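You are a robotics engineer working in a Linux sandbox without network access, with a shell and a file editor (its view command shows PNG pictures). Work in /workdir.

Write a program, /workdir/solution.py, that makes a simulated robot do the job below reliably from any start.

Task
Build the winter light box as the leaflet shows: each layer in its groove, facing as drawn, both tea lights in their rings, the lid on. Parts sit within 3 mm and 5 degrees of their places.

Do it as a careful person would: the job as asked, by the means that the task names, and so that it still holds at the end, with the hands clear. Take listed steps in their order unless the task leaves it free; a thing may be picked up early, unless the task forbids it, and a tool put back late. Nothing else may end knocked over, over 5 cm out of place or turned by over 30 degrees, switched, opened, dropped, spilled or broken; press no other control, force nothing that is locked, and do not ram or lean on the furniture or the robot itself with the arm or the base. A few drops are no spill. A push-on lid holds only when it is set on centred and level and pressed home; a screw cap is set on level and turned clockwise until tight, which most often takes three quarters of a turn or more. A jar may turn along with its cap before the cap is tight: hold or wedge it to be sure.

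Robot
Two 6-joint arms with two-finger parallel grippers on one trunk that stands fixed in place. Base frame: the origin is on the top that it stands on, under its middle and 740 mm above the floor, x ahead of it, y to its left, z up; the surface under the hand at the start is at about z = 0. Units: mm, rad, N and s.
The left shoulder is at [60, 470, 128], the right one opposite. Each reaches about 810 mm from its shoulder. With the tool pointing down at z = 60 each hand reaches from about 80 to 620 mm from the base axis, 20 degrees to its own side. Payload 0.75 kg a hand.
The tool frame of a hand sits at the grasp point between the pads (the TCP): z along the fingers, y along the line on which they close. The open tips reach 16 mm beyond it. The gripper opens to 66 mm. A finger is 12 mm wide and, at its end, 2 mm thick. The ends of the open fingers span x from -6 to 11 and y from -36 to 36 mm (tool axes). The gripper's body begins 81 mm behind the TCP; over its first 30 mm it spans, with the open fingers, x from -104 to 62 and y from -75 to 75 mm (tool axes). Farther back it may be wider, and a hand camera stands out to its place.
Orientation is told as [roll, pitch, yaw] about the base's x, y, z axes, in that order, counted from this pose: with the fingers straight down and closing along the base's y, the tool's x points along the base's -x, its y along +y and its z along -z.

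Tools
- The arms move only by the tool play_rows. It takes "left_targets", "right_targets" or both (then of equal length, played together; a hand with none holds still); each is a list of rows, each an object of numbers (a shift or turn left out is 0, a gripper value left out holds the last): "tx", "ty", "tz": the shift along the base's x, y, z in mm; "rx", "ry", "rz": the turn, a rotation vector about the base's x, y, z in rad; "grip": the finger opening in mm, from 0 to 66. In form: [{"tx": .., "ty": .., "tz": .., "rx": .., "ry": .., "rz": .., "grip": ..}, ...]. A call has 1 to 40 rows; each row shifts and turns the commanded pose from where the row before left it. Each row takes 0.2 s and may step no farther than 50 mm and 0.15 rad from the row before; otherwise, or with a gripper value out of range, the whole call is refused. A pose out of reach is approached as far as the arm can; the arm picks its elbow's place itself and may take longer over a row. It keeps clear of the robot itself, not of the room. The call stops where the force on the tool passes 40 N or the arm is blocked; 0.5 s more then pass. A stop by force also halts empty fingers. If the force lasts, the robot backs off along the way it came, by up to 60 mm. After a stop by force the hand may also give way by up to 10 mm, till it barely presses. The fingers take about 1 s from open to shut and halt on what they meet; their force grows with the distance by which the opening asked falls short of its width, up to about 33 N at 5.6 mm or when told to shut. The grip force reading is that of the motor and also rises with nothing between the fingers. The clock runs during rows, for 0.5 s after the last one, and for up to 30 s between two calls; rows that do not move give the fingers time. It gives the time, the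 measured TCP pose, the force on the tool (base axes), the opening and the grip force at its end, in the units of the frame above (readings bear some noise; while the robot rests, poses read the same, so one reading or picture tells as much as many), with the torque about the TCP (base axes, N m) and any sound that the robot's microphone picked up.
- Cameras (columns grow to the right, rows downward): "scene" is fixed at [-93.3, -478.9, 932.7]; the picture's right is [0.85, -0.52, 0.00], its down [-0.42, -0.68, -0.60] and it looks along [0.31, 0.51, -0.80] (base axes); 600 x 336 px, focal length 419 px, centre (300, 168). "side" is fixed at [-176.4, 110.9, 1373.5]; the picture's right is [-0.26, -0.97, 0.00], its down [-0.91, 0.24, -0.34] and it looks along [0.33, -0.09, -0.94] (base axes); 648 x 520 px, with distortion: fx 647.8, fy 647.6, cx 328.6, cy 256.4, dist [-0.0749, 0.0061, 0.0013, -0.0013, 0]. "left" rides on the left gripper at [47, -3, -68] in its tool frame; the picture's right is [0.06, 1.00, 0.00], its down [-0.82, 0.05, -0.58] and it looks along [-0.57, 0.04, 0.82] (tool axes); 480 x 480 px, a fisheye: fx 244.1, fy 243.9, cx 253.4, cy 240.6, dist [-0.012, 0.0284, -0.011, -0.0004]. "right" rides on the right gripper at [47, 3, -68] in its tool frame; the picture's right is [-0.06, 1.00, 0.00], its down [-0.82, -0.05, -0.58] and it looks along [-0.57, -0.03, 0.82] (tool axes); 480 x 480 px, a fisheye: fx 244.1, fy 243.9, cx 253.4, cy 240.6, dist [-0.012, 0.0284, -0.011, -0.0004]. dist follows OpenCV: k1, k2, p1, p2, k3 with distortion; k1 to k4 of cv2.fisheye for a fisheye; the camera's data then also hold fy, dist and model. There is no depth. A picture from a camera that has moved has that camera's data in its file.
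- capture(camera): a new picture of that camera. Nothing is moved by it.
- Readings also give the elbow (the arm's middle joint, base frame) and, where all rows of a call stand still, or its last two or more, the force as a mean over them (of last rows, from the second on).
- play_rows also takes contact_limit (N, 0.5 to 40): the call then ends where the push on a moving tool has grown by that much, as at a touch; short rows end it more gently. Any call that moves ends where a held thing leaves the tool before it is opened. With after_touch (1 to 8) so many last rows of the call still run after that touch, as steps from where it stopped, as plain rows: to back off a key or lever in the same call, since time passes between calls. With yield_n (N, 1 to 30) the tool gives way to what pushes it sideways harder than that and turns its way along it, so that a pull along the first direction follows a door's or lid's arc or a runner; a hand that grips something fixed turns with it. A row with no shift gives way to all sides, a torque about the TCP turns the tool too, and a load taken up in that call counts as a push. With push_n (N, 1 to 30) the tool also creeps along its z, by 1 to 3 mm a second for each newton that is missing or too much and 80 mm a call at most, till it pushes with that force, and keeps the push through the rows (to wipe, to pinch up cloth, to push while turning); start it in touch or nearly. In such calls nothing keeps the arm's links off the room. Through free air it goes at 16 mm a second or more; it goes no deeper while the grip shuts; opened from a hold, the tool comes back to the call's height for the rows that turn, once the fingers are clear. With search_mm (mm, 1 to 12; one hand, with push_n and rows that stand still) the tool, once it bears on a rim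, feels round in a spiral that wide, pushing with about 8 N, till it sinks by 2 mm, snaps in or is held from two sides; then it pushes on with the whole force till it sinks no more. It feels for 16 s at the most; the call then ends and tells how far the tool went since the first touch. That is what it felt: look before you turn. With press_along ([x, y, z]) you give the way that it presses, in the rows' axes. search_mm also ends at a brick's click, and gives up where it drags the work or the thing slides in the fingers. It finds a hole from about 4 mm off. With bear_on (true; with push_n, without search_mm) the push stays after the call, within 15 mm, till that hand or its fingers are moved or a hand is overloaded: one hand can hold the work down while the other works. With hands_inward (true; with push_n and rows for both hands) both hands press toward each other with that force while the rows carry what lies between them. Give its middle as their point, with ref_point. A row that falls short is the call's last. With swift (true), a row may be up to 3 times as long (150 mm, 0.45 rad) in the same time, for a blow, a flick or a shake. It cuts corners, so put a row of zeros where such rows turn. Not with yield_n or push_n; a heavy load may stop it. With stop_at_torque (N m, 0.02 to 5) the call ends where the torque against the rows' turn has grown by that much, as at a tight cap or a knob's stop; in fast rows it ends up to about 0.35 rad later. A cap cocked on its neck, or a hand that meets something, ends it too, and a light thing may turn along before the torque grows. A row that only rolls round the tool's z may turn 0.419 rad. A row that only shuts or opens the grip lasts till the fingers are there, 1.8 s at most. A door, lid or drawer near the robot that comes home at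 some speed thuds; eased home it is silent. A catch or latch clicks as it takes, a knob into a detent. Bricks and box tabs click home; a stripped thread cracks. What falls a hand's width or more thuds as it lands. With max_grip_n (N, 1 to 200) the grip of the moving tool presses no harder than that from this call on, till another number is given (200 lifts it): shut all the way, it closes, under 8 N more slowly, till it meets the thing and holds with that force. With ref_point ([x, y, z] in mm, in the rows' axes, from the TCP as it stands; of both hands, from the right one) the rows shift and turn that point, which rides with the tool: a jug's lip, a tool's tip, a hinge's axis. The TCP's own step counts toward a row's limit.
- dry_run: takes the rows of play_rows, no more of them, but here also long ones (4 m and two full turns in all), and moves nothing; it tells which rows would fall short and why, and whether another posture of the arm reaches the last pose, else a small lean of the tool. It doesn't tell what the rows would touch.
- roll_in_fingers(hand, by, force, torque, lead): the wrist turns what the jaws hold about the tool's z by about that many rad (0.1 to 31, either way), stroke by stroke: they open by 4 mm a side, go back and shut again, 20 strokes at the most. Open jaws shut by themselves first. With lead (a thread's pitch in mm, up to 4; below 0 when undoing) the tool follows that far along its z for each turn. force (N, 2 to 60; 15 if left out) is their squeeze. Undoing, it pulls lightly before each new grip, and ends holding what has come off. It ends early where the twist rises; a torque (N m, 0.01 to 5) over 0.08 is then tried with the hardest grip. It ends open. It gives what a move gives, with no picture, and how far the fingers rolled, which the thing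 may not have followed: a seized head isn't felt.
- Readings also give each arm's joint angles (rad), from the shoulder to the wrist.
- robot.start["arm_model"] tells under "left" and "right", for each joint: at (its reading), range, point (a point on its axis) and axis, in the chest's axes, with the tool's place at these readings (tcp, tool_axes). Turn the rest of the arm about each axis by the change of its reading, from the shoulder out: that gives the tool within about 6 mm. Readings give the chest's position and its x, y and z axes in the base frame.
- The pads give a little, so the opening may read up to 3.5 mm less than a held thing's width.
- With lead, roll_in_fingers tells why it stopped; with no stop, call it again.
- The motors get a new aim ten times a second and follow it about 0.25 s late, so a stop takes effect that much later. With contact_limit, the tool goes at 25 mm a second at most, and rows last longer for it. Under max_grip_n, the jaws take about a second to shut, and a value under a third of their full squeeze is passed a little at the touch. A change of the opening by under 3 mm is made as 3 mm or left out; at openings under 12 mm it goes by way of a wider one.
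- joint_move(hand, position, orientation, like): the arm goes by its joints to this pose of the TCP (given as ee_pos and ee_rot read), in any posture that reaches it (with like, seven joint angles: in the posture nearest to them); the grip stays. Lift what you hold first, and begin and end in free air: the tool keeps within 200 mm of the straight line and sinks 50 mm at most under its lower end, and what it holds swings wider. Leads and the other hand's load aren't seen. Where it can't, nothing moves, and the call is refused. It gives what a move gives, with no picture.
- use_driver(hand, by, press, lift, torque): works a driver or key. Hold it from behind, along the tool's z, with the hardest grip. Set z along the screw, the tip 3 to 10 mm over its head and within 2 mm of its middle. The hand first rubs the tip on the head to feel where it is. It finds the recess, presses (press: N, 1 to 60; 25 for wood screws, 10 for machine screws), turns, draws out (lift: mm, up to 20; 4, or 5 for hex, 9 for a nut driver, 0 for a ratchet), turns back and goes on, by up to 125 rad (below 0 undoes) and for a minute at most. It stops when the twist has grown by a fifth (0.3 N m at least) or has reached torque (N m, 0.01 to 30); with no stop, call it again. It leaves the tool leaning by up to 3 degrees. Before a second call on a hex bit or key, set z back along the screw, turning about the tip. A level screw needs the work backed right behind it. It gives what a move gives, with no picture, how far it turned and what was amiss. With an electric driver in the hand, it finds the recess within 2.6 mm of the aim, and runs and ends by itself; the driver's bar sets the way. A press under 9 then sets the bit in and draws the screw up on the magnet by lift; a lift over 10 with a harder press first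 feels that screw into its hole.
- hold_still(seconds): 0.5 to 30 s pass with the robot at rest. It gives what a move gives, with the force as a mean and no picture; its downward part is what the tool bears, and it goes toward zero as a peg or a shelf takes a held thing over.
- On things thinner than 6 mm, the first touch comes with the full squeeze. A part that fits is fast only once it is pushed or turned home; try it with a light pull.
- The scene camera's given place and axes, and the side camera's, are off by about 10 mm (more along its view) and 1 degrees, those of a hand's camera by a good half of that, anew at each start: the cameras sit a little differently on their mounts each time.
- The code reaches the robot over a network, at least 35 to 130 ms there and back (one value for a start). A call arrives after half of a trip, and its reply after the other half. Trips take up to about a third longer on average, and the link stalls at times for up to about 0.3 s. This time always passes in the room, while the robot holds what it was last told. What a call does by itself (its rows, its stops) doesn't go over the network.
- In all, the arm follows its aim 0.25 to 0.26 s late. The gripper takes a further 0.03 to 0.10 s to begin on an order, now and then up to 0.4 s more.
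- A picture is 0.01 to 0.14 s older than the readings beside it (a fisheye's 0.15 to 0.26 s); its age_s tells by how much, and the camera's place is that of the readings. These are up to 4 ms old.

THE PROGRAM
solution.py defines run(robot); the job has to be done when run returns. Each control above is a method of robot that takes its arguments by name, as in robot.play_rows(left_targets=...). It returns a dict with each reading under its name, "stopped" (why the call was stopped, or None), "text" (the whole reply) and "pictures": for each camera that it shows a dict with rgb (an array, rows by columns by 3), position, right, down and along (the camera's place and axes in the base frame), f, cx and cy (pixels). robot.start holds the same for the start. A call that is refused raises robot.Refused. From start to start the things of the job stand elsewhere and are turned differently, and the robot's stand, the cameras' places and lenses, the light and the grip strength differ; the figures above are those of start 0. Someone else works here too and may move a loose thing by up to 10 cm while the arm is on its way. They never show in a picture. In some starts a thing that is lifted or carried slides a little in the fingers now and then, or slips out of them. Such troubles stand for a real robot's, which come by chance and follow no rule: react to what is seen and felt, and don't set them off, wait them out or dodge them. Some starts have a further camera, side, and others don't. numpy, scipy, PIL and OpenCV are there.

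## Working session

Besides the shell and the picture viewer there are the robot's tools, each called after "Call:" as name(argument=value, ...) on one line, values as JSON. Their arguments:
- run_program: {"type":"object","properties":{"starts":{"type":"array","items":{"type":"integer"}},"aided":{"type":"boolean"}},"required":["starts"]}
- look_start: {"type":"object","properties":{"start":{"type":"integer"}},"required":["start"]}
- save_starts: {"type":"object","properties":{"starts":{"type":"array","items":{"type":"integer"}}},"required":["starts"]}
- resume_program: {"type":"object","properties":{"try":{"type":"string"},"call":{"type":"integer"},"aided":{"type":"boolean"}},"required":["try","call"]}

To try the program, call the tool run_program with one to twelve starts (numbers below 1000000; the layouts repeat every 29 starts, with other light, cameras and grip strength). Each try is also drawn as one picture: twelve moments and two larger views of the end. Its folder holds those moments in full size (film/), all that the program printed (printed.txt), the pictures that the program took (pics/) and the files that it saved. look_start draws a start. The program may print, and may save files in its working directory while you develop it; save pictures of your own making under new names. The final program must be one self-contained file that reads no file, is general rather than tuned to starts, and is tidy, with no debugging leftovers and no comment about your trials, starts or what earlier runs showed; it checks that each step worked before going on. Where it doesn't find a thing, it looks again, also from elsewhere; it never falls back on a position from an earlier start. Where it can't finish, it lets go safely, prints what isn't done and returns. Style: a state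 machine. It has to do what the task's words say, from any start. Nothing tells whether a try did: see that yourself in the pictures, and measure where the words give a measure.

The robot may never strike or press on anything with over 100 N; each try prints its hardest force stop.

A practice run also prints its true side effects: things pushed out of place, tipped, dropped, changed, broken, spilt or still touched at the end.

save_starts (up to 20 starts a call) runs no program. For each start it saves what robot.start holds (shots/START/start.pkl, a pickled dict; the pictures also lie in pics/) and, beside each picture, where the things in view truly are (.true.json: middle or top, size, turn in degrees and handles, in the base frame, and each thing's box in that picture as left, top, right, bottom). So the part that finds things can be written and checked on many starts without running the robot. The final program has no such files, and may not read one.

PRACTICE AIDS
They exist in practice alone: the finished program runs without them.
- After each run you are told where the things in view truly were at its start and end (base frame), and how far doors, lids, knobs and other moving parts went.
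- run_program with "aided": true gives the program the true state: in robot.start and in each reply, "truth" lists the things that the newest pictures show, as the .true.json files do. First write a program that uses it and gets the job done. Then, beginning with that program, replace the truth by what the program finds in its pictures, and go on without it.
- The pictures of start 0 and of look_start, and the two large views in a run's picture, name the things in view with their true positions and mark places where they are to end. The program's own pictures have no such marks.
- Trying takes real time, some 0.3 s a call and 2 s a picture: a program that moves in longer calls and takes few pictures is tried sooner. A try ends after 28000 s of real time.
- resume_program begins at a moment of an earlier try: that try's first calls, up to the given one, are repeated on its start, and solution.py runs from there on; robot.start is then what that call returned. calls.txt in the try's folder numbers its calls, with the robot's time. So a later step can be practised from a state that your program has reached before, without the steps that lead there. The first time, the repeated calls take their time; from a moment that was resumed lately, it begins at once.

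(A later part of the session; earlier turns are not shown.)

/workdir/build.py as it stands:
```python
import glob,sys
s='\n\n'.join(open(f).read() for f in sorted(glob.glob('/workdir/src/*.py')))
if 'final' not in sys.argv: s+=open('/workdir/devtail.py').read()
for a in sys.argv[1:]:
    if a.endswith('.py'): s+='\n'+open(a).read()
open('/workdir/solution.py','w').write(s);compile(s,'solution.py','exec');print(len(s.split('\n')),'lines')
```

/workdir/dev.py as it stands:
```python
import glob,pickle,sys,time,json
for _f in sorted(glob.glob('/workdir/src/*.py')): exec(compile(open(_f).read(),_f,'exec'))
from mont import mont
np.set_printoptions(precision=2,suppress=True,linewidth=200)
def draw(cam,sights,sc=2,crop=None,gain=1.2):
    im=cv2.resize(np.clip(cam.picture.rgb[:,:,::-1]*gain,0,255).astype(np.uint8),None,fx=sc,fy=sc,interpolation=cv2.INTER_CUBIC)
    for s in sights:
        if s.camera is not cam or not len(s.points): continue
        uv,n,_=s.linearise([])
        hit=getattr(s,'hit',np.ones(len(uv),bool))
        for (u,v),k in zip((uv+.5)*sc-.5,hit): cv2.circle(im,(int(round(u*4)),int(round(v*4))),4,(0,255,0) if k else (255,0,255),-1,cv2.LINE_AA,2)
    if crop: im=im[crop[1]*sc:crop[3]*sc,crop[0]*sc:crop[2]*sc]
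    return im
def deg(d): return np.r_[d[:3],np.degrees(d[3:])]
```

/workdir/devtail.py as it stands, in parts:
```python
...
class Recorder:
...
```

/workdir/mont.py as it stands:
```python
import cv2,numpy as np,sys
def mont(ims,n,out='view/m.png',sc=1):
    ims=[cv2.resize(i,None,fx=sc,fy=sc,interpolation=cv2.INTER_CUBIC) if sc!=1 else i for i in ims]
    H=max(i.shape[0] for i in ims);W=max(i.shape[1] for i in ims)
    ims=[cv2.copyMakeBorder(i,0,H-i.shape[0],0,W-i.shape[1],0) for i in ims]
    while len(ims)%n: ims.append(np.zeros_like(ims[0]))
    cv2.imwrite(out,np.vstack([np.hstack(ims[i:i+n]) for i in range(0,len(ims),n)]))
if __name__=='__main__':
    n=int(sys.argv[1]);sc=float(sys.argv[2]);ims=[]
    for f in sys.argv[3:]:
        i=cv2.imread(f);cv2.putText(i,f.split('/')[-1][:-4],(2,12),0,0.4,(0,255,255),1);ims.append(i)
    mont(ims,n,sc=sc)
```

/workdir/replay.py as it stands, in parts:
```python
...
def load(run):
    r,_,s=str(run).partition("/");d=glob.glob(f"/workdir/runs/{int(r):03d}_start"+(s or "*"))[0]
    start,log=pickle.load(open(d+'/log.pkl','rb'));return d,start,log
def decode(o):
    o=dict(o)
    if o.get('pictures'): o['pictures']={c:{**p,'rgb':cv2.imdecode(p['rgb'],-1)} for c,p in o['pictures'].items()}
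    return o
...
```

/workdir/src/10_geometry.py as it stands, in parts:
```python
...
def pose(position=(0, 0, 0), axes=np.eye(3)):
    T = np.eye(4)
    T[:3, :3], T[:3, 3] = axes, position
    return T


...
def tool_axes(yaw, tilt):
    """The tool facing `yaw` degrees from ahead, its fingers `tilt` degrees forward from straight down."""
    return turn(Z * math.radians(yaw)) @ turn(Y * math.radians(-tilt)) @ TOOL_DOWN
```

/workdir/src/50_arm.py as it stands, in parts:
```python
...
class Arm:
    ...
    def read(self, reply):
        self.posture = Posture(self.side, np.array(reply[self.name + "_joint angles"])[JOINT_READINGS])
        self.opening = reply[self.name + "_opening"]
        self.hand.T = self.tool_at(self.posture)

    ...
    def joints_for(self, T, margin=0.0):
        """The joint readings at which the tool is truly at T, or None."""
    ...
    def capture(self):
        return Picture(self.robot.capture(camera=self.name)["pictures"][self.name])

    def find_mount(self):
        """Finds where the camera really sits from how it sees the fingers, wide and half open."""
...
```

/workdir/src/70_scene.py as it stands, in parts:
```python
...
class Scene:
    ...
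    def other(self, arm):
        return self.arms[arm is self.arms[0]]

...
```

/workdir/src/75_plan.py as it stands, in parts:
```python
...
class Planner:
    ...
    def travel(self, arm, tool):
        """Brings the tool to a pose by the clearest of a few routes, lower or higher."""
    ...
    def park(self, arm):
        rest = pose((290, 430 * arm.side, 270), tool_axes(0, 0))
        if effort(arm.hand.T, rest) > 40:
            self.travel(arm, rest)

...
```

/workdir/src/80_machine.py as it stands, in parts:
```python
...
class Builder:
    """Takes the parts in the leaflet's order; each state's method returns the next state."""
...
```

View /workdir/view/m.png

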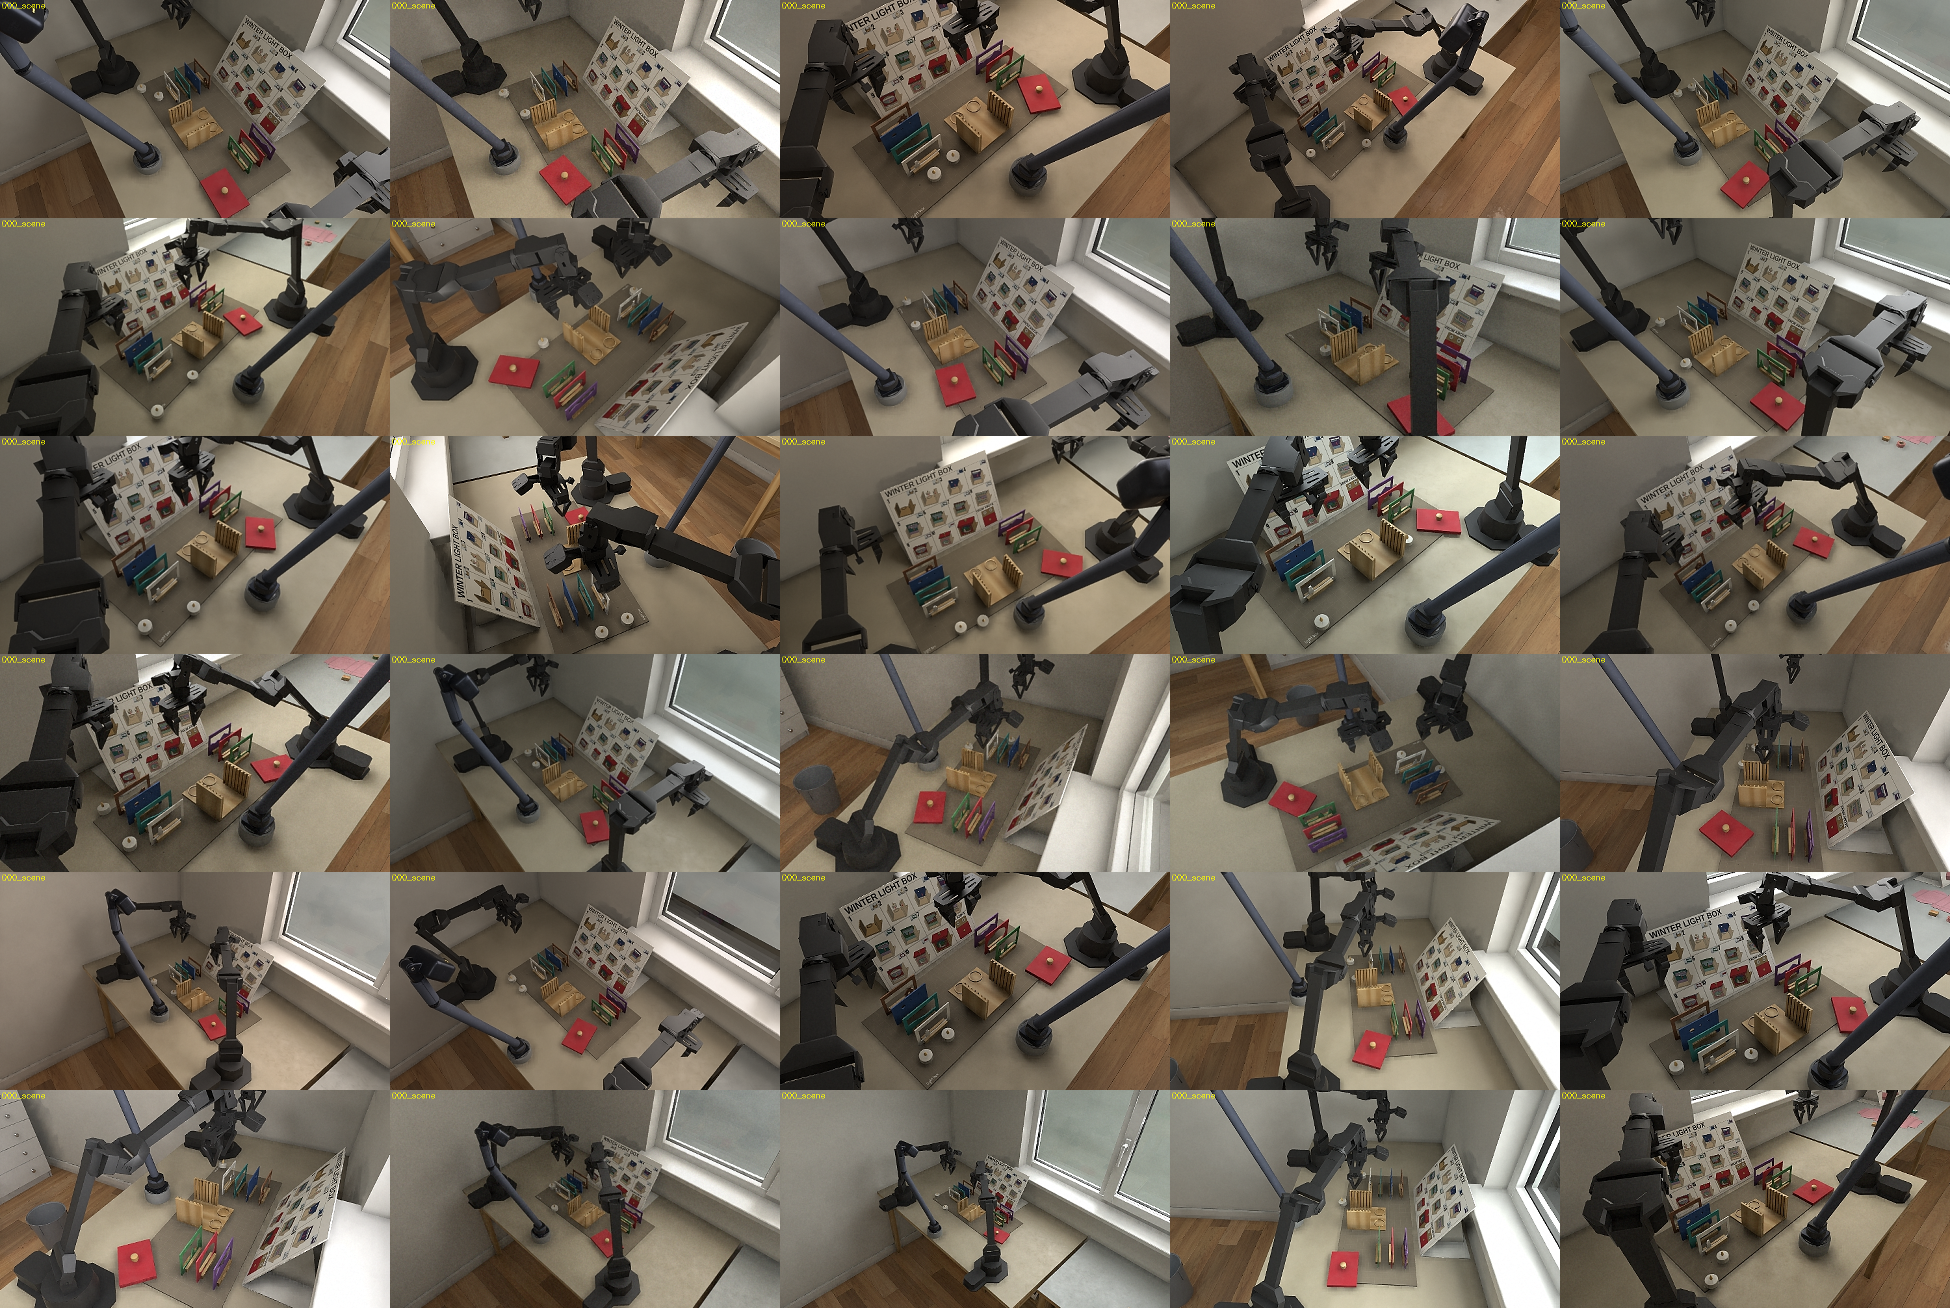

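```bash
cd /workdir && cat > exp2.py <<'E'
LOOK = [((250, 200, 300), 0), ((200, 250, 290), -90), ((360, 260, 290), -120), ((230, 120, 270), -60)]
def run(robot):
    rec = Recorder(robot)
    b = Builder(rec)
    try:
        for i, ((x, y, z), yaw) in enumerate(LOOK):
            for arm in b.arms:
                if i == 3: b.planner.park(b.scene.other(arm))
                b.planner.travel(arm, pose((x, y * arm.side, z), tool_axes(yaw * arm.side, 0)))
            	
                if i == 0: print(arm.find_mount())
                else: arm.capture()
    except Exception: print(traceback.format_exc())
    pickle.dump((robot.start, rec.log), open('log.pkl', 'wb'))
E
sed -i '/^ *\t$/d' exp2.py; python build.py exp2.py; python - <<'E'
exec(open('/workdir/dev.py').read())
for (x,y,z),yaw in [((250, 200, 300), 0), ((200, 250, 290), -90), ((360, 260, 290), -120), ((230, 120, 270), -60)]:
    print(joints_for(1,pose((x,y,z),tool_axes(yaw,0))))
E
```

```text
1352 lines
[ 0.96 -0.07  1.41 -0.    1.8   0.96]
[ 1.   -0.31  1.68 -0.    1.76 -0.57]
[ 0.61  0.05  1.31 -0.    1.79 -1.48]
[ 1.12  0.11  1.29 -0.    1.74  0.07]
```

Call:
run_program(starts=[0,1,3,4,6,7,8,9,11,12,13,15], aided=true)

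```text
start 0: the program ran to its end; ended at 48 s after 24 calls; force stops 0; side effects: none; picture: runs/011_start0/film.png
truly, at the start (base frame, mm): red oval layer middle [328.0, -170.0, 52.0], turned -90.0 degrees; white snowman layer middle [228.0, 230.0, 52.0], turned -90.0 degrees; brown cottage layer middle [378.0, 230.0, 52.0], turned -90.0 degrees; green fir layer middle [278.0, -170.0, 52.0], turned -90.0 degrees; teal hill layer middle [278.0, 230.0, 52.0], turned -90.0 degrees; purple mountain layer middle [378.0, -170.0, 52.0], turned -90.0 degrees; blue sky layer middle [328.0, 230.0, 52.0], turned -90.0 degrees; battery tea light middle [126.0, 328.0, 25.0], turned -6.0 degrees; battery tea light middle [170.0, 249.0, 25.0], turned 59.0 degrees; red case lid middle [165.0, -243.0, 24.0], turned -92.0 degrees; grooved case middle [225.0, 30.0, 57.0], turned -90.0 degrees; beige project board middle [268.0, 30.0, 11.0], turned -90.0 degrees; light box leaflet middle [536.0, 30.0, 133.0], turned -90.0 degrees
truly, at the end (base frame, mm): red oval layer middle [328.0, -170.0, 52.0], turned -90.0 degrees; white snowman layer middle [228.0, 230.0, 52.0], turned -90.0 degrees; brown cottage layer middle [378.0, 230.0, 52.0], turned -90.0 degrees; green fir layer middle [278.0, -170.0, 52.0], turned -90.0 degrees; teal hill layer middle [278.0, 230.0, 52.0], turned -90.0 degrees; purple mountain layer middle [378.0, -170.0, 52.0], turned -90.0 degrees; blue sky layer middle [328.0, 230.0, 52.0], turned -90.0 degrees; battery tea light middle [126.0, 328.0, 25.0], turned -6.0 degrees; battery tea light middle [170.0, 249.0, 25.0], turned 59.0 degrees; red case lid middle [165.0, -243.0, 24.0], turned -92.0 degrees; grooved case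 middle [225.0, 30.0, 57.0], turned -90.0 degrees; beige project board middle [268.0, 30.0, 11.0], turned -90.0 degrees; light box leaflet middle [536.0, 30.0, 133.0], turned -90.0 degrees
0.9661016949152542
0.9539748953974896

start 1: the program ran to its end; ended at 48 s after 24 calls; force stops 0; side effects: none; picture: runs/011_start1/film.png
truly, at the start (base frame, mm): red oval layer middle [328.0, -170.0, 52.0], turned -90.0 degrees; white snowman layer middle [228.0, 230.0, 52.0], turned -90.0 degrees; brown cottage layer middle [378.0, 230.0, 52.0], turned -90.0 degrees; green fir layer middle [278.0, -170.0, 52.0], turned -90.0 degrees; teal hill layer middle [278.0, 230.0, 52.0], turned -90.0 degrees; purple mountain layer middle [378.0, -170.0, 52.0], turned -90.0 degrees; blue sky layer middle [328.0, 230.0, 52.0], turned -90.0 degrees; battery tea light middle [105.0, 315.0, 22.0], turned 81.0 degrees; battery tea light middle [139.0, 160.0, 25.0], turned 89.0 degrees; red case lid middle [142.0, -163.0, 24.0], turned -81.0 degrees; grooved case middle [225.0, 30.0, 57.0], turned -90.0 degrees; beige project board middle [268.0, 30.0, 11.0], turned -90.0 degrees
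truly, at the end (base frame, mm): red oval layer middle [328.0, -170.0, 52.0], turned -90.0 degrees; white snowman layer middle [228.0, 230.0, 52.0], turned -90.0 degrees; brown cottage layer middle [378.0, 230.0, 52.0], turned -90.0 degrees; green fir layer middle [278.0, -170.0, 52.0], turned -90.0 degrees; teal hill layer middle [278.0, 230.0, 52.0], turned -90.0 degrees; purple mountain layer middle [378.0, -170.0, 52.0], turned -90.0 degrees; blue sky layer middle [328.0, 230.0, 52.0], turned -90.0 degrees; battery tea light middle [105.0, 315.0, 22.0], turned 81.0 degrees; battery tea light middle [139.0, 160.0, 25.0], turned 89.0 degrees; red case lid middle [142.0, -163.0, 24.0], turned -81.0 degrees; grooved case middle [225.0, 30.0, 57.0], turned -90.0 degrees; beige project board middle [268.0, 30.0, 11.0], turned -90.0 degrees; light box leaflet middle [536.0, 30.0, 133.0], turned -90.0 degrees
0.9497907949790795
0.9661016949152542

start 3: the program ran to its end; ended at 49 s after 24 calls; force stops 0; side effects: none; picture: runs/011_start3/film.png
truly, at the start (base frame, mm): red oval layer middle [278.0, -220.0, 52.0], turned -90.0 degrees; white snowman layer middle [178.0, 180.0, 52.0], turned -90.0 degrees; brown cottage layer middle [328.0, 180.0, 52.0], turned -90.0 degrees; green fir layer middle [228.0, -220.0, 52.0], turned -90.0 degrees; teal hill layer middle [228.0, 180.0, 52.0], turned -90.0 degrees; purple mountain layer middle [328.0, -220.0, 52.0], turned -90.0 degrees; blue sky layer middle [278.0, 180.0, 52.0], turned -90.0 degrees; battery tea light middle [209.0, 289.0, 25.0], turned -42.0 degrees; battery tea light middle [70.0, 103.0, 25.0], turned 125.0 degrees; red case lid middle [84.0, -179.0, 24.0], turned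 159.0 degrees; grooved case middle [175.0, -20.0, 57.0], turned -90.0 degrees; beige project board middle [218.0, -20.0, 11.0], turned -90.0 degrees; light box leaflet middle [486.0, -20.0, 133.0], turned -90.0 degrees
truly, at the end (base frame, mm): red oval layer middle [278.0, -220.0, 52.0], turned -90.0 degrees; white snowman layer middle [178.0, 180.0, 52.0], turned -90.0 degrees; brown cottage layer middle [328.0, 180.0, 52.0], turned -90.0 degrees; green fir layer middle [228.0, -220.0, 52.0], turned -90.0 degrees; teal hill layer middle [228.0, 180.0, 52.0], turned -90.0 degrees; purple mountain layer middle [328.0, -220.0, 52.0], turned -90.0 degrees; blue sky layer middle [278.0, 180.0, 52.0], turned -90.0 degrees; battery tea light middle [209.0, 289.0, 25.0], turned -42.0 degrees; battery tea light middle [70.0, 103.0, 25.0], turned 125.0 degrees; red case lid middle [84.0, -179.0, 24.0], turned 159.0 degrees; grooved case middle [175.0, -20.0, 57.0], turned -90.0 degrees; beige project board middle [218.0, -20.0, 11.0], turned -90.0 degrees; light box leaflet middle [486.0, -20.0, 133.0], turned -90.0 degrees
0.9581589958158996
0.9703389830508474

start 4: the program ran to its end; ended at 48 s after 24 calls; force stops 0; side effects: none; picture: runs/011_start4/film.png
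truly, at the start (base frame, mm): red oval layer middle [278.0, -170.0, 52.0], turned -90.0 degrees; white snowman layer middle [178.0, 230.0, 52.0], turned -90.0 degrees; brown cottage layer middle [328.0, 230.0, 52.0], turned -90.0 degrees; green fir layer middle [228.0, -170.0, 52.0], turned -90.0 degrees; teal hill layer middle [228.0, 230.0, 52.0], turned -90.0 degrees; purple mountain layer middle [328.0, -170.0, 52.0], turned -90.0 degrees; blue sky layer middle [278.0, 230.0, 52.0], turned -90.0 degrees; battery tea light middle [177.0, 334.0, 25.0], turned 58.0 degrees; battery tea light middle [106.0, 332.0, 25.0], turned 5.0 degrees; red case lid middle [107.0, -230.0, 24.0], turned 14.0 degrees; grooved case middle [175.0, 30.0, 57.0], turned -90.0 degrees; light box leaflet middle [486.0, 30.0, 133.0], turned -90.0 degrees; beige project board middle [218.0, 30.0, 11.0], turned -90.0 degrees
truly, at the end (base frame, mm): red oval layer middle [278.0, -170.0, 52.0], turned -90.0 degrees; white snowman layer middle [178.0, 230.0, 52.0], turned -90.0 degrees; brown cottage layer middle [328.0, 230.0, 52.0], turned -90.0 degrees; green fir layer middle [228.0, -170.0, 52.0], turned -90.0 degrees; teal hill layer middle [228.0, 230.0, 52.0], turned -90.0 degrees; purple mountain layer middle [328.0, -170.0, 52.0], turned -90.0 degrees; blue sky layer middle [278.0, 230.0, 52.0], turned -90.0 degrees; battery tea light middle [177.0, 334.0, 25.0], turned 58.0 degrees; battery tea light middle [106.0, 332.0, 25.0], turned 5.0 degrees; red case lid middle [107.0, -230.0, 24.0], turned 14.0 degrees; grooved case middle [175.0, 30.0, 57.0], turned -90.0 degrees; beige project board middle [218.0, 30.0, 11.0], turned -90.0 degrees; light box leaflet middle [486.0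, 30.0, 133.0], turned -90.0 degrees
0.9663865546218487
0.9872881355932204

start 6: the program ran to its end; ended at 47 s after 24 calls; force stops 0; side effects: none; picture: runs/011_start6/film.png
truly, at the start (base frame, mm): red oval layer middle [428.0, -220.0, 52.0], turned -90.0 degrees; white snowman layer middle [328.0, 180.0, 52.0], turned -90.0 degrees; brown cottage layer middle [478.0, 180.0, 52.0], turned -90.0 degrees; green fir layer middle [378.0, -220.0, 52.0], turned -90.0 degrees; teal hill layer middle [378.0, 180.0, 52.0], turned -90.0 degrees; purple mountain layer middle [478.0, -220.0, 52.0], turned -90.0 degrees; blue sky layer middle [428.0, 180.0, 52.0], turned -90.0 degrees; battery tea light middle [274.0, 281.0, 25.0], turned -179.0 degrees; battery tea light middle [207.0, -158.0, 22.0], turned -148.0 degrees; red case lid middle [229.0, -300.0, 24.0], turned -145.0 degrees; grooved case middle [325.0, -20.0, 57.0], turned -90.0 degrees; beige project board middle [368.0, -20.0, 11.0], turned -90.0 degrees; light box leaflet middle [636.0, -20.0, 133.0], turned -90.0 degrees
truly, at the end (base frame, mm): red oval layer middle [428.0, -220.0, 52.0], turned -90.0 degrees; white snowman layer middle [328.0, 180.0, 52.0], turned -90.0 degrees; brown cottage layer middle [478.0, 180.0, 52.0], turned -90.0 degrees; green fir layer middle [378.0, -220.0, 52.0], turned -90.0 degrees; teal hill layer middle [378.0, 180.0, 52.0], turned -90.0 degrees; purple mountain layer middle [478.0, -220.0, 52.0], turned -90.0 degrees; blue sky layer middle [428.0, 180.0, 52.0], turned -90.0 degrees; battery tea light middle [274.0, 281.0, 25.0], turned -179.0 degrees; battery tea light middle [207.0, -158.0, 22.0], turned -148.0 degrees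; red case lid middle [229.0, -300.0, 24.0], turned -145.0 degrees; grooved case middle [325.0, -20.0, 57.0], turned -90.0 degrees; beige project board middle [368.0, -20.0, 11.0], turned -90.0 degrees
0.9748953974895398
0.9831932773109243

start 7: the program ran to its end; ended at 47 s after 24 calls; force stops 0; side effects: none; picture: runs/011_start7/film.png
truly, at the start (base frame, mm): red oval layer middle [378.0, -120.0, 52.0], turned -90.0 degrees; white snowman layer middle [278.0, 280.0, 52.0], turned -90.0 degrees; brown cottage layer middle [428.0, 280.0, 52.0], turned -90.0 degrees; green fir layer middle [328.0, -120.0, 52.0], turned -90.0 degrees; teal hill layer middle [328.0, 280.0, 52.0], turned -90.0 degrees; purple mountain layer middle [428.0, -120.0, 52.0], turned -90.0 degrees; blue sky layer middle [378.0, 280.0, 52.0], turned -90.0 degrees; battery tea light middle [221.0, 416.0, 23.0], turned -149.0 degrees; battery tea light middle [194.0, 248.0, 25.0], turned -80.0 degrees; red case lid middle [195.0, -88.0, 24.0], turned -103.0 degrees; grooved case middle [275.0, 80.0, 57.0], turned -90.0 degrees; beige project board middle [318.0, 80.0, 11.0], turned -90.0 degrees
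truly, at the end (base frame, mm): red oval layer middle [378.0, -120.0, 52.0], turned -90.0 degrees; white snowman layer middle [278.0, 280.0, 52.0], turned -90.0 degrees; brown cottage layer middle [428.0, 280.0, 52.0], turned -90.0 degrees; green fir layer middle [328.0, -120.0, 52.0], turned -90.0 degrees; teal hill layer middle [328.0, 280.0, 52.0], turned -90.0 degrees; purple mountain layer middle [428.0, -120.0, 52.0], turned -90.0 degrees; blue sky layer middle [378.0, 280.0, 52.0], turned -90.0 degrees; battery tea light middle [221.0, 416.0, 23.0], turned -149.0 degrees; battery tea light middle [194.0, 248.0, 25.0], turned -80.0 degrees; red case lid middle [195.0, -88.0, 24.0], turned -103.0 degrees; grooved case middle [275.0, 80.0, 57.0], turned -90.0 degrees; beige project board middle [318.0, 80.0, 11.0], turned -90.0 degrees; light box leaflet middle [586.0, 80.0, 133.0], turned -90.0 degrees
0.9745762711864406
0.9578059071729957

start 8: the program ran to its end; ended at 46 s after 24 calls; force stops 0; side effects: none; picture: runs/011_start8/film.png
truly, at the start (base frame, mm): red oval layer middle [378.0, -270.0, 52.0], turned -90.0 degrees; white snowman layer middle [278.0, 130.0, 52.0], turned -90.0 degrees; brown cottage layer middle [428.0, 130.0, 52.0], turned -90.0 degrees; green fir layer middle [328.0, -270.0, 52.0], turned -90.0 degrees; teal hill layer middle [328.0, 130.0, 52.0], turned -90.0 degrees; purple mountain layer middle [428.0, -270.0, 52.0], turned -90.0 degrees; blue sky layer middle [378.0, 130.0, 52.0], turned -90.0 degrees; battery tea light middle [215.0, 61.0, 25.0], turned -26.0 degrees; battery tea light middle [340.0, 244.0, 25.0], turned 121.0 degrees; red case lid middle [229.0, -328.0, 24.0],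 turned -106.0 degrees; grooved case middle [275.0, -70.0, 57.0], turned -90.0 degrees; beige project board middle [318.0, -70.0, 11.0], turned -90.0 degrees; light box leaflet middle [586.0, -70.0, 133.0], turned -90.0 degrees
truly, at the end (base frame, mm): red oval layer middle [378.0, -270.0, 52.0], turned -90.0 degrees; white snowman layer middle [278.0, 130.0, 52.0], turned -90.0 degrees; brown cottage layer middle [428.0, 130.0, 52.0], turned -90.0 degrees; green fir layer middle [328.0, -270.0, 52.0], turned -90.0 degrees; teal hill layer middle [328.0, 130.0, 52.0], turned -90.0 degrees; purple mountain layer middle [428.0, -270.0, 52.0], turned -90.0 degrees; blue sky layer middle [378.0, 130.0, 52.0], turned -90.0 degrees; battery tea light middle [215.0, 61.0, 25.0], turned -26.0 degrees; battery tea light middle [340.0, 244.0, 25.0], turned 121.0 degrees; red case lid middle [229.0, -328.0, 24.0], turned -106.0 degrees; grooved case middle [275.0, -70.0, 57.0], turned -90.0 degrees; beige project board middle [318.0, -70.0, 11.0], turned -90.0 degrees; light box leaflet middle [586.0, -70.0, 133.0], turned -90.0 degrees
0.9789029535864979
0.9791666666666666

start 9: the program ran to its end; ended at 47 s after 24 calls; force stops 0; side effects: none; picture: runs/011_start9/film.png
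truly, at the start (base frame, mm): red oval layer middle [328.0, -170.0, 52.0], turned -90.0 degrees; white snowman layer middle [228.0, 230.0, 52.0], turned -90.0 degrees; brown cottage layer middle [378.0, 230.0, 52.0], turned -90.0 degrees; green fir layer middle [278.0, -170.0, 52.0], turned -90.0 degrees; teal hill layer middle [278.0, 230.0, 52.0], turned -90.0 degrees; purple mountain layer middle [378.0, -170.0, 52.0], turned -90.0 degrees; blue sky layer middle [328.0, 230.0, 52.0], turned -90.0 degrees; battery tea light middle [104.0, 82.0, 22.0], turned -111.0 degrees; battery tea light middle [167.0, 353.0, 25.0], turned -19.0 degrees; red case lid middle [206.0, -268.0, 24.0], turned -89.0 degrees; grooved case middle [225.0, 30.0, 57.0], turned -90.0 degrees
truly, at the end (base frame, mm): red oval layer middle [328.0, -170.0, 52.0], turned -90.0 degrees; white snowman layer middle [228.0, 230.0, 52.0], turned -90.0 degrees; brown cottage layer middle [378.0, 230.0, 52.0], turned -90.0 degrees; green fir layer middle [278.0, -170.0, 52.0], turned -90.0 degrees; teal hill layer middle [278.0, 230.0, 52.0], turned -90.0 degrees; purple mountain layer middle [378.0, -170.0, 52.0], turned -90.0 degrees; blue sky layer middle [328.0, 230.0, 52.0], turned -90.0 degrees; battery tea light middle [104.0, 82.0, 22.0], turned -111.0 degrees; battery tea light middle [167.0, 353.0, 25.0], turned -19.0 degrees; red case lid middle [206.0, -268.0, 24.0], turned -89.0 degrees; grooved case middle [225.0, 30.0, 57.0], turned -90.0 degrees; beige project board middle [268.0, 30.0, 11.0], turned -90.0 degrees; light box leaflet middle [536.0, 30.0, 133.0], turned -90.0 degrees
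0.9446808510638298
0.9746835443037974

start 11: the program ran to its end; ended at 45 s after 24 calls; force stops 0; side effects: none; picture: runs/011_start11/film.png
truly, at the start (base frame, mm): red oval layer middle [378.0, -320.0, 52.0], turned -90.0 degrees; white snowman layer middle [278.0, 80.0, 52.0], turned -90.0 degrees; brown cottage layer middle [428.0, 80.0, 52.0], turned -90.0 degrees; green fir layer middle [328.0, -320.0, 52.0], turned -90.0 degrees; teal hill layer middle [328.0, 80.0, 52.0], turned -90.0 degrees; purple mountain layer middle [428.0, -320.0, 52.0], turned -90.0 degrees; blue sky layer middle [378.0, 80.0, 52.0], turned -90.0 degrees; battery tea light middle [322.0, 192.0, 25.0], turned 44.0 degrees; battery tea light middle [232.0, 183.0, 25.0], turned -43.0 degrees; red case lid middle [192.0, -297.0, 24.0], turned 95.0 degrees; grooved case middle [275.0, -120.0, 57.0], turned -90.0 degrees; beige project board middle [318.0, -120.0, 11.0], turned -90.0 degrees; light box leaflet middle [582.0, -110.0, 133.0], turned -90.0 degrees
truly, at the end (base frame, mm): red oval layer middle [378.0, -320.0, 52.0], turned -90.0 degrees; white snowman layer middle [278.0, 80.0, 52.0], turned -90.0 degrees; brown cottage layer middle [428.0, 80.0, 52.0], turned -90.0 degrees; green fir layer middle [328.0, -320.0, 52.0], turned -90.0 degrees; teal hill layer middle [328.0, 80.0, 52.0], turned -90.0 degrees; purple mountain layer middle [428.0, -320.0, 52.0], turned -90.0 degrees; blue sky layer middle [378.0, 80.0, 52.0], turned -90.0 degrees; battery tea light middle [322.0, 192.0, 25.0], turned 44.0 degrees; battery tea light middle [232.0, 183.0, 25.0], turned -43.0 degrees; red case lid middle [192.0, -297.0, 24.0], turned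 95.0 degrees; grooved case middle [275.0, -120.0, 57.0], turned -90.0 degrees; beige project board middle [318.0, -120.0, 11.0], turned -90.0 degrees; light box leaflet middle [582.0, -110.0, 133.0], turned -90.0 degrees
0.9327731092436975
0.9456066945606695

start 12: the program ran to its end; ended at 47 s after 24 calls; force stops 0; side effects: none; picture: runs/011_start12/film.png
truly, at the start (base frame, mm): red oval layer middle [278.0, -170.0, 52.0], turned -90.0 degrees; white snowman layer middle [178.0, 230.0, 52.0], turned -90.0 degrees; brown cottage layer middle [328.0, 230.0, 52.0], turned -90.0 degrees; green fir layer middle [228.0, -170.0, 52.0], turned -90.0 degrees; teal hill layer middle [228.0, 230.0, 52.0], turned -90.0 degrees; purple mountain layer middle [328.0, -170.0, 52.0], turned -90.0 degrees; blue sky layer middle [278.0, 230.0, 52.0], turned -90.0 degrees; battery tea light middle [82.0, 215.0, 25.0], turned 167.0 degrees; battery tea light middle [61.0, 142.0, 23.0], turned 56.0 degrees; red case lid middle [88.0, -231.0, 24.0], turned -136.0 degrees; light box leaflet middle [486.0, 30.0, 133.0], turned -90.0 degrees; beige project board middle [218.0, 30.0, 11.0], turned -90.0 degrees; grooved case middle [175.0, 30.0, 57.0], turned -90.0 degrees
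truly, at the end (base frame, mm): red oval layer middle [278.0, -170.0, 52.0], turned -90.0 degrees; white snowman layer middle [178.0, 230.0, 52.0], turned -90.0 degrees; brown cottage layer middle [328.0, 230.0, 52.0], turned -90.0 degrees; green fir layer middle [228.0, -170.0, 52.0], turned -90.0 degrees; teal hill layer middle [228.0, 230.0, 52.0], turned -90.0 degrees; purple mountain layer middle [328.0, -170.0, 52.0], turned -90.0 degrees; blue sky layer middle [278.0, 230.0, 52.0], turned -90.0 degrees; battery tea light middle [82.0, 215.0, 25.0], turned 167.0 degrees; battery tea light middle [61.0, 142.0, 23.0], turned 56.0 degrees; red case lid middle [88.0, -231.0, 24.0], turned -136.0 degrees; grooved case middle [175.0, 30.0, 57.0], turned -90.0 degrees; beige project board middle [218.0, 30.0, 11.0], turned -90.0 degrees; light box leaflet middle [486.0, 30.0, 133.0], turned -90.0 degrees
0.9453781512605042
0.9831223628691983

start 13: the program ran to its end; ended at 45 s after 24 calls; force stops 0; side effects: none; picture: runs/011_start13/film.png
truly, at the start (base frame, mm): red oval layer middle [378.0, -270.0, 52.0], turned -90.0 degrees; white snowman layer middle [278.0, 130.0, 52.0], turned -90.0 degrees; brown cottage layer middle [428.0, 130.0, 52.0], turned -90.0 degrees; green fir layer middle [328.0, -270.0, 52.0], turned -90.0 degrees; teal hill layer middle [328.0, 130.0, 52.0], turned -90.0 degrees; purple mountain layer middle [428.0, -270.0, 52.0], turned -90.0 degrees; blue sky layer middle [378.0, 130.0, 52.0], turned -90.0 degrees; battery tea light middle [190.0, 188.0, 25.0], turned -79.0 degrees; battery tea light middle [228.0, -191.0, 25.0], turned -108.0 degrees; red case lid middle [215.0, -342.0, 24.0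], turned -140.0 degrees; grooved case middle [275.0, -70.0, 57.0], turned -90.0 degrees; beige project board middle [318.0, -70.0, 11.0], turned -90.0 degrees; light box leaflet middle [586.0, -70.0, 133.0], turned -90.0 degrees
truly, at the end (base frame, mm): red oval layer middle [378.0, -270.0, 52.0], turned -90.0 degrees; white snowman layer middle [278.0, 130.0, 52.0], turned -90.0 degrees; brown cottage layer middle [428.0, 130.0, 52.0], turned -90.0 degrees; green fir layer middle [328.0, -270.0, 52.0], turned -90.0 degrees; teal hill layer middle [328.0, 130.0, 52.0], turned -90.0 degrees; purple mountain layer middle [428.0, -270.0, 52.0], turned -90.0 degrees; blue sky layer middle [378.0, 130.0, 52.0], turned -90.0 degrees; battery tea light middle [190.0, 188.0, 25.0], turned -79.0 degrees; battery tea light middle [228.0, -191.0, 25.0], turned -108.0 degrees; red case lid middle [215.0, -342.0, 24.0], turned -140.0 degrees; grooved case middle [275.0, -70.0, 57.0], turned -90.0 degrees; beige project board middle [318.0, -70.0, 11.0], turned -90.0 degrees; light box leaflet middle [586.0, -70.0, 133.0], turned -90.0 degrees
0.9449152542372882
0.9581589958158996

start 15: the program ran to its end; ended at 48 s after 24 calls; force stops 0; side effects: none; picture: runs/011_start15/film.png
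truly, at the start (base frame, mm): red oval layer middle [278.0, -220.0, 52.0], turned -90.0 degrees; white snowman layer middle [178.0, 180.0, 52.0], turned -90.0 degrees; brown cottage layer middle [328.0, 180.0, 52.0], turned -90.0 degrees; green fir layer middle [228.0, -220.0, 52.0], turned -90.0 degrees; teal hill layer middle [228.0, 180.0, 52.0], turned -90.0 degrees; purple mountain layer middle [328.0, -220.0, 52.0], turned -90.0 degrees; blue sky layer middle [278.0, 180.0, 52.0], turned -90.0 degrees; battery tea light middle [218.0, 283.0, 25.0], turned 178.0 degrees; battery tea light middle [380.0, 262.0, 22.0], turned -91.0 degrees; red case lid middle [105.0, -269.0, 24.0], turned -116.0 degrees; grooved case middle [175.0, -20.0, 57.0], turned -90.0 degrees; beige project board middle [218.0, -20.0, 11.0], turned -90.0 degrees; light box leaflet middle [486.0, -20.0, 133.0], turned -90.0 degrees
truly, at the end (base frame, mm): red oval layer middle [278.0, -220.0, 52.0], turned -90.0 degrees; white snowman layer middle [178.0, 180.0, 52.0], turned -90.0 degrees; brown cottage layer middle [328.0, 180.0, 52.0], turned -90.0 degrees; green fir layer middle [228.0, -220.0, 52.0], turned -90.0 degrees; teal hill layer middle [228.0, 180.0, 52.0], turned -90.0 degrees; purple mountain layer middle [328.0, -220.0, 52.0], turned -90.0 degrees; blue sky layer middle [278.0, 180.0, 52.0], turned -90.0 degrees; battery tea light middle [218.0, 283.0, 25.0], turned 178.0 degrees; battery tea light middle [380.0, 262.0, 22.0], turned -91.0 degrees; red case lid middle [105.0, -269.0, 24.0], turned -116.0 degrees; grooved case middle [175.0, -20.0, 57.0], turned -90.0 degrees; beige project board middle [218.0, -20.0, 11.0], turned -90.0 degrees; light box leaflet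 middle [486.0, -20.0, 133.0], turned -90.0 degrees
0.9620253164556962
0.9748953974895398
```

```bash
cd /workdir && cat > t8.py <<'E'
from replay import *
ims=[]
for s in sys.argv[1:]:
    d,start,log=load('11/'+s)
    caps=[(i,decode(o)) for i,(n,k,o) in enumerate(log) if n=='capture']
    caps=[c for j,c in enumerate(caps) if j not in (0,2)]
    for i,o in caps:
        for c,p in o['pictures'].items():
            im=p['rgb'][:,:,::-1].copy()[:400];cv2.putText(im,f'{s} {i+1} {c}',(5,20),0,.6,(0,255,255),2);ims.append(im)
mont(ims,4)
E
python t8.py 12 15
```

```text
(no output)
```

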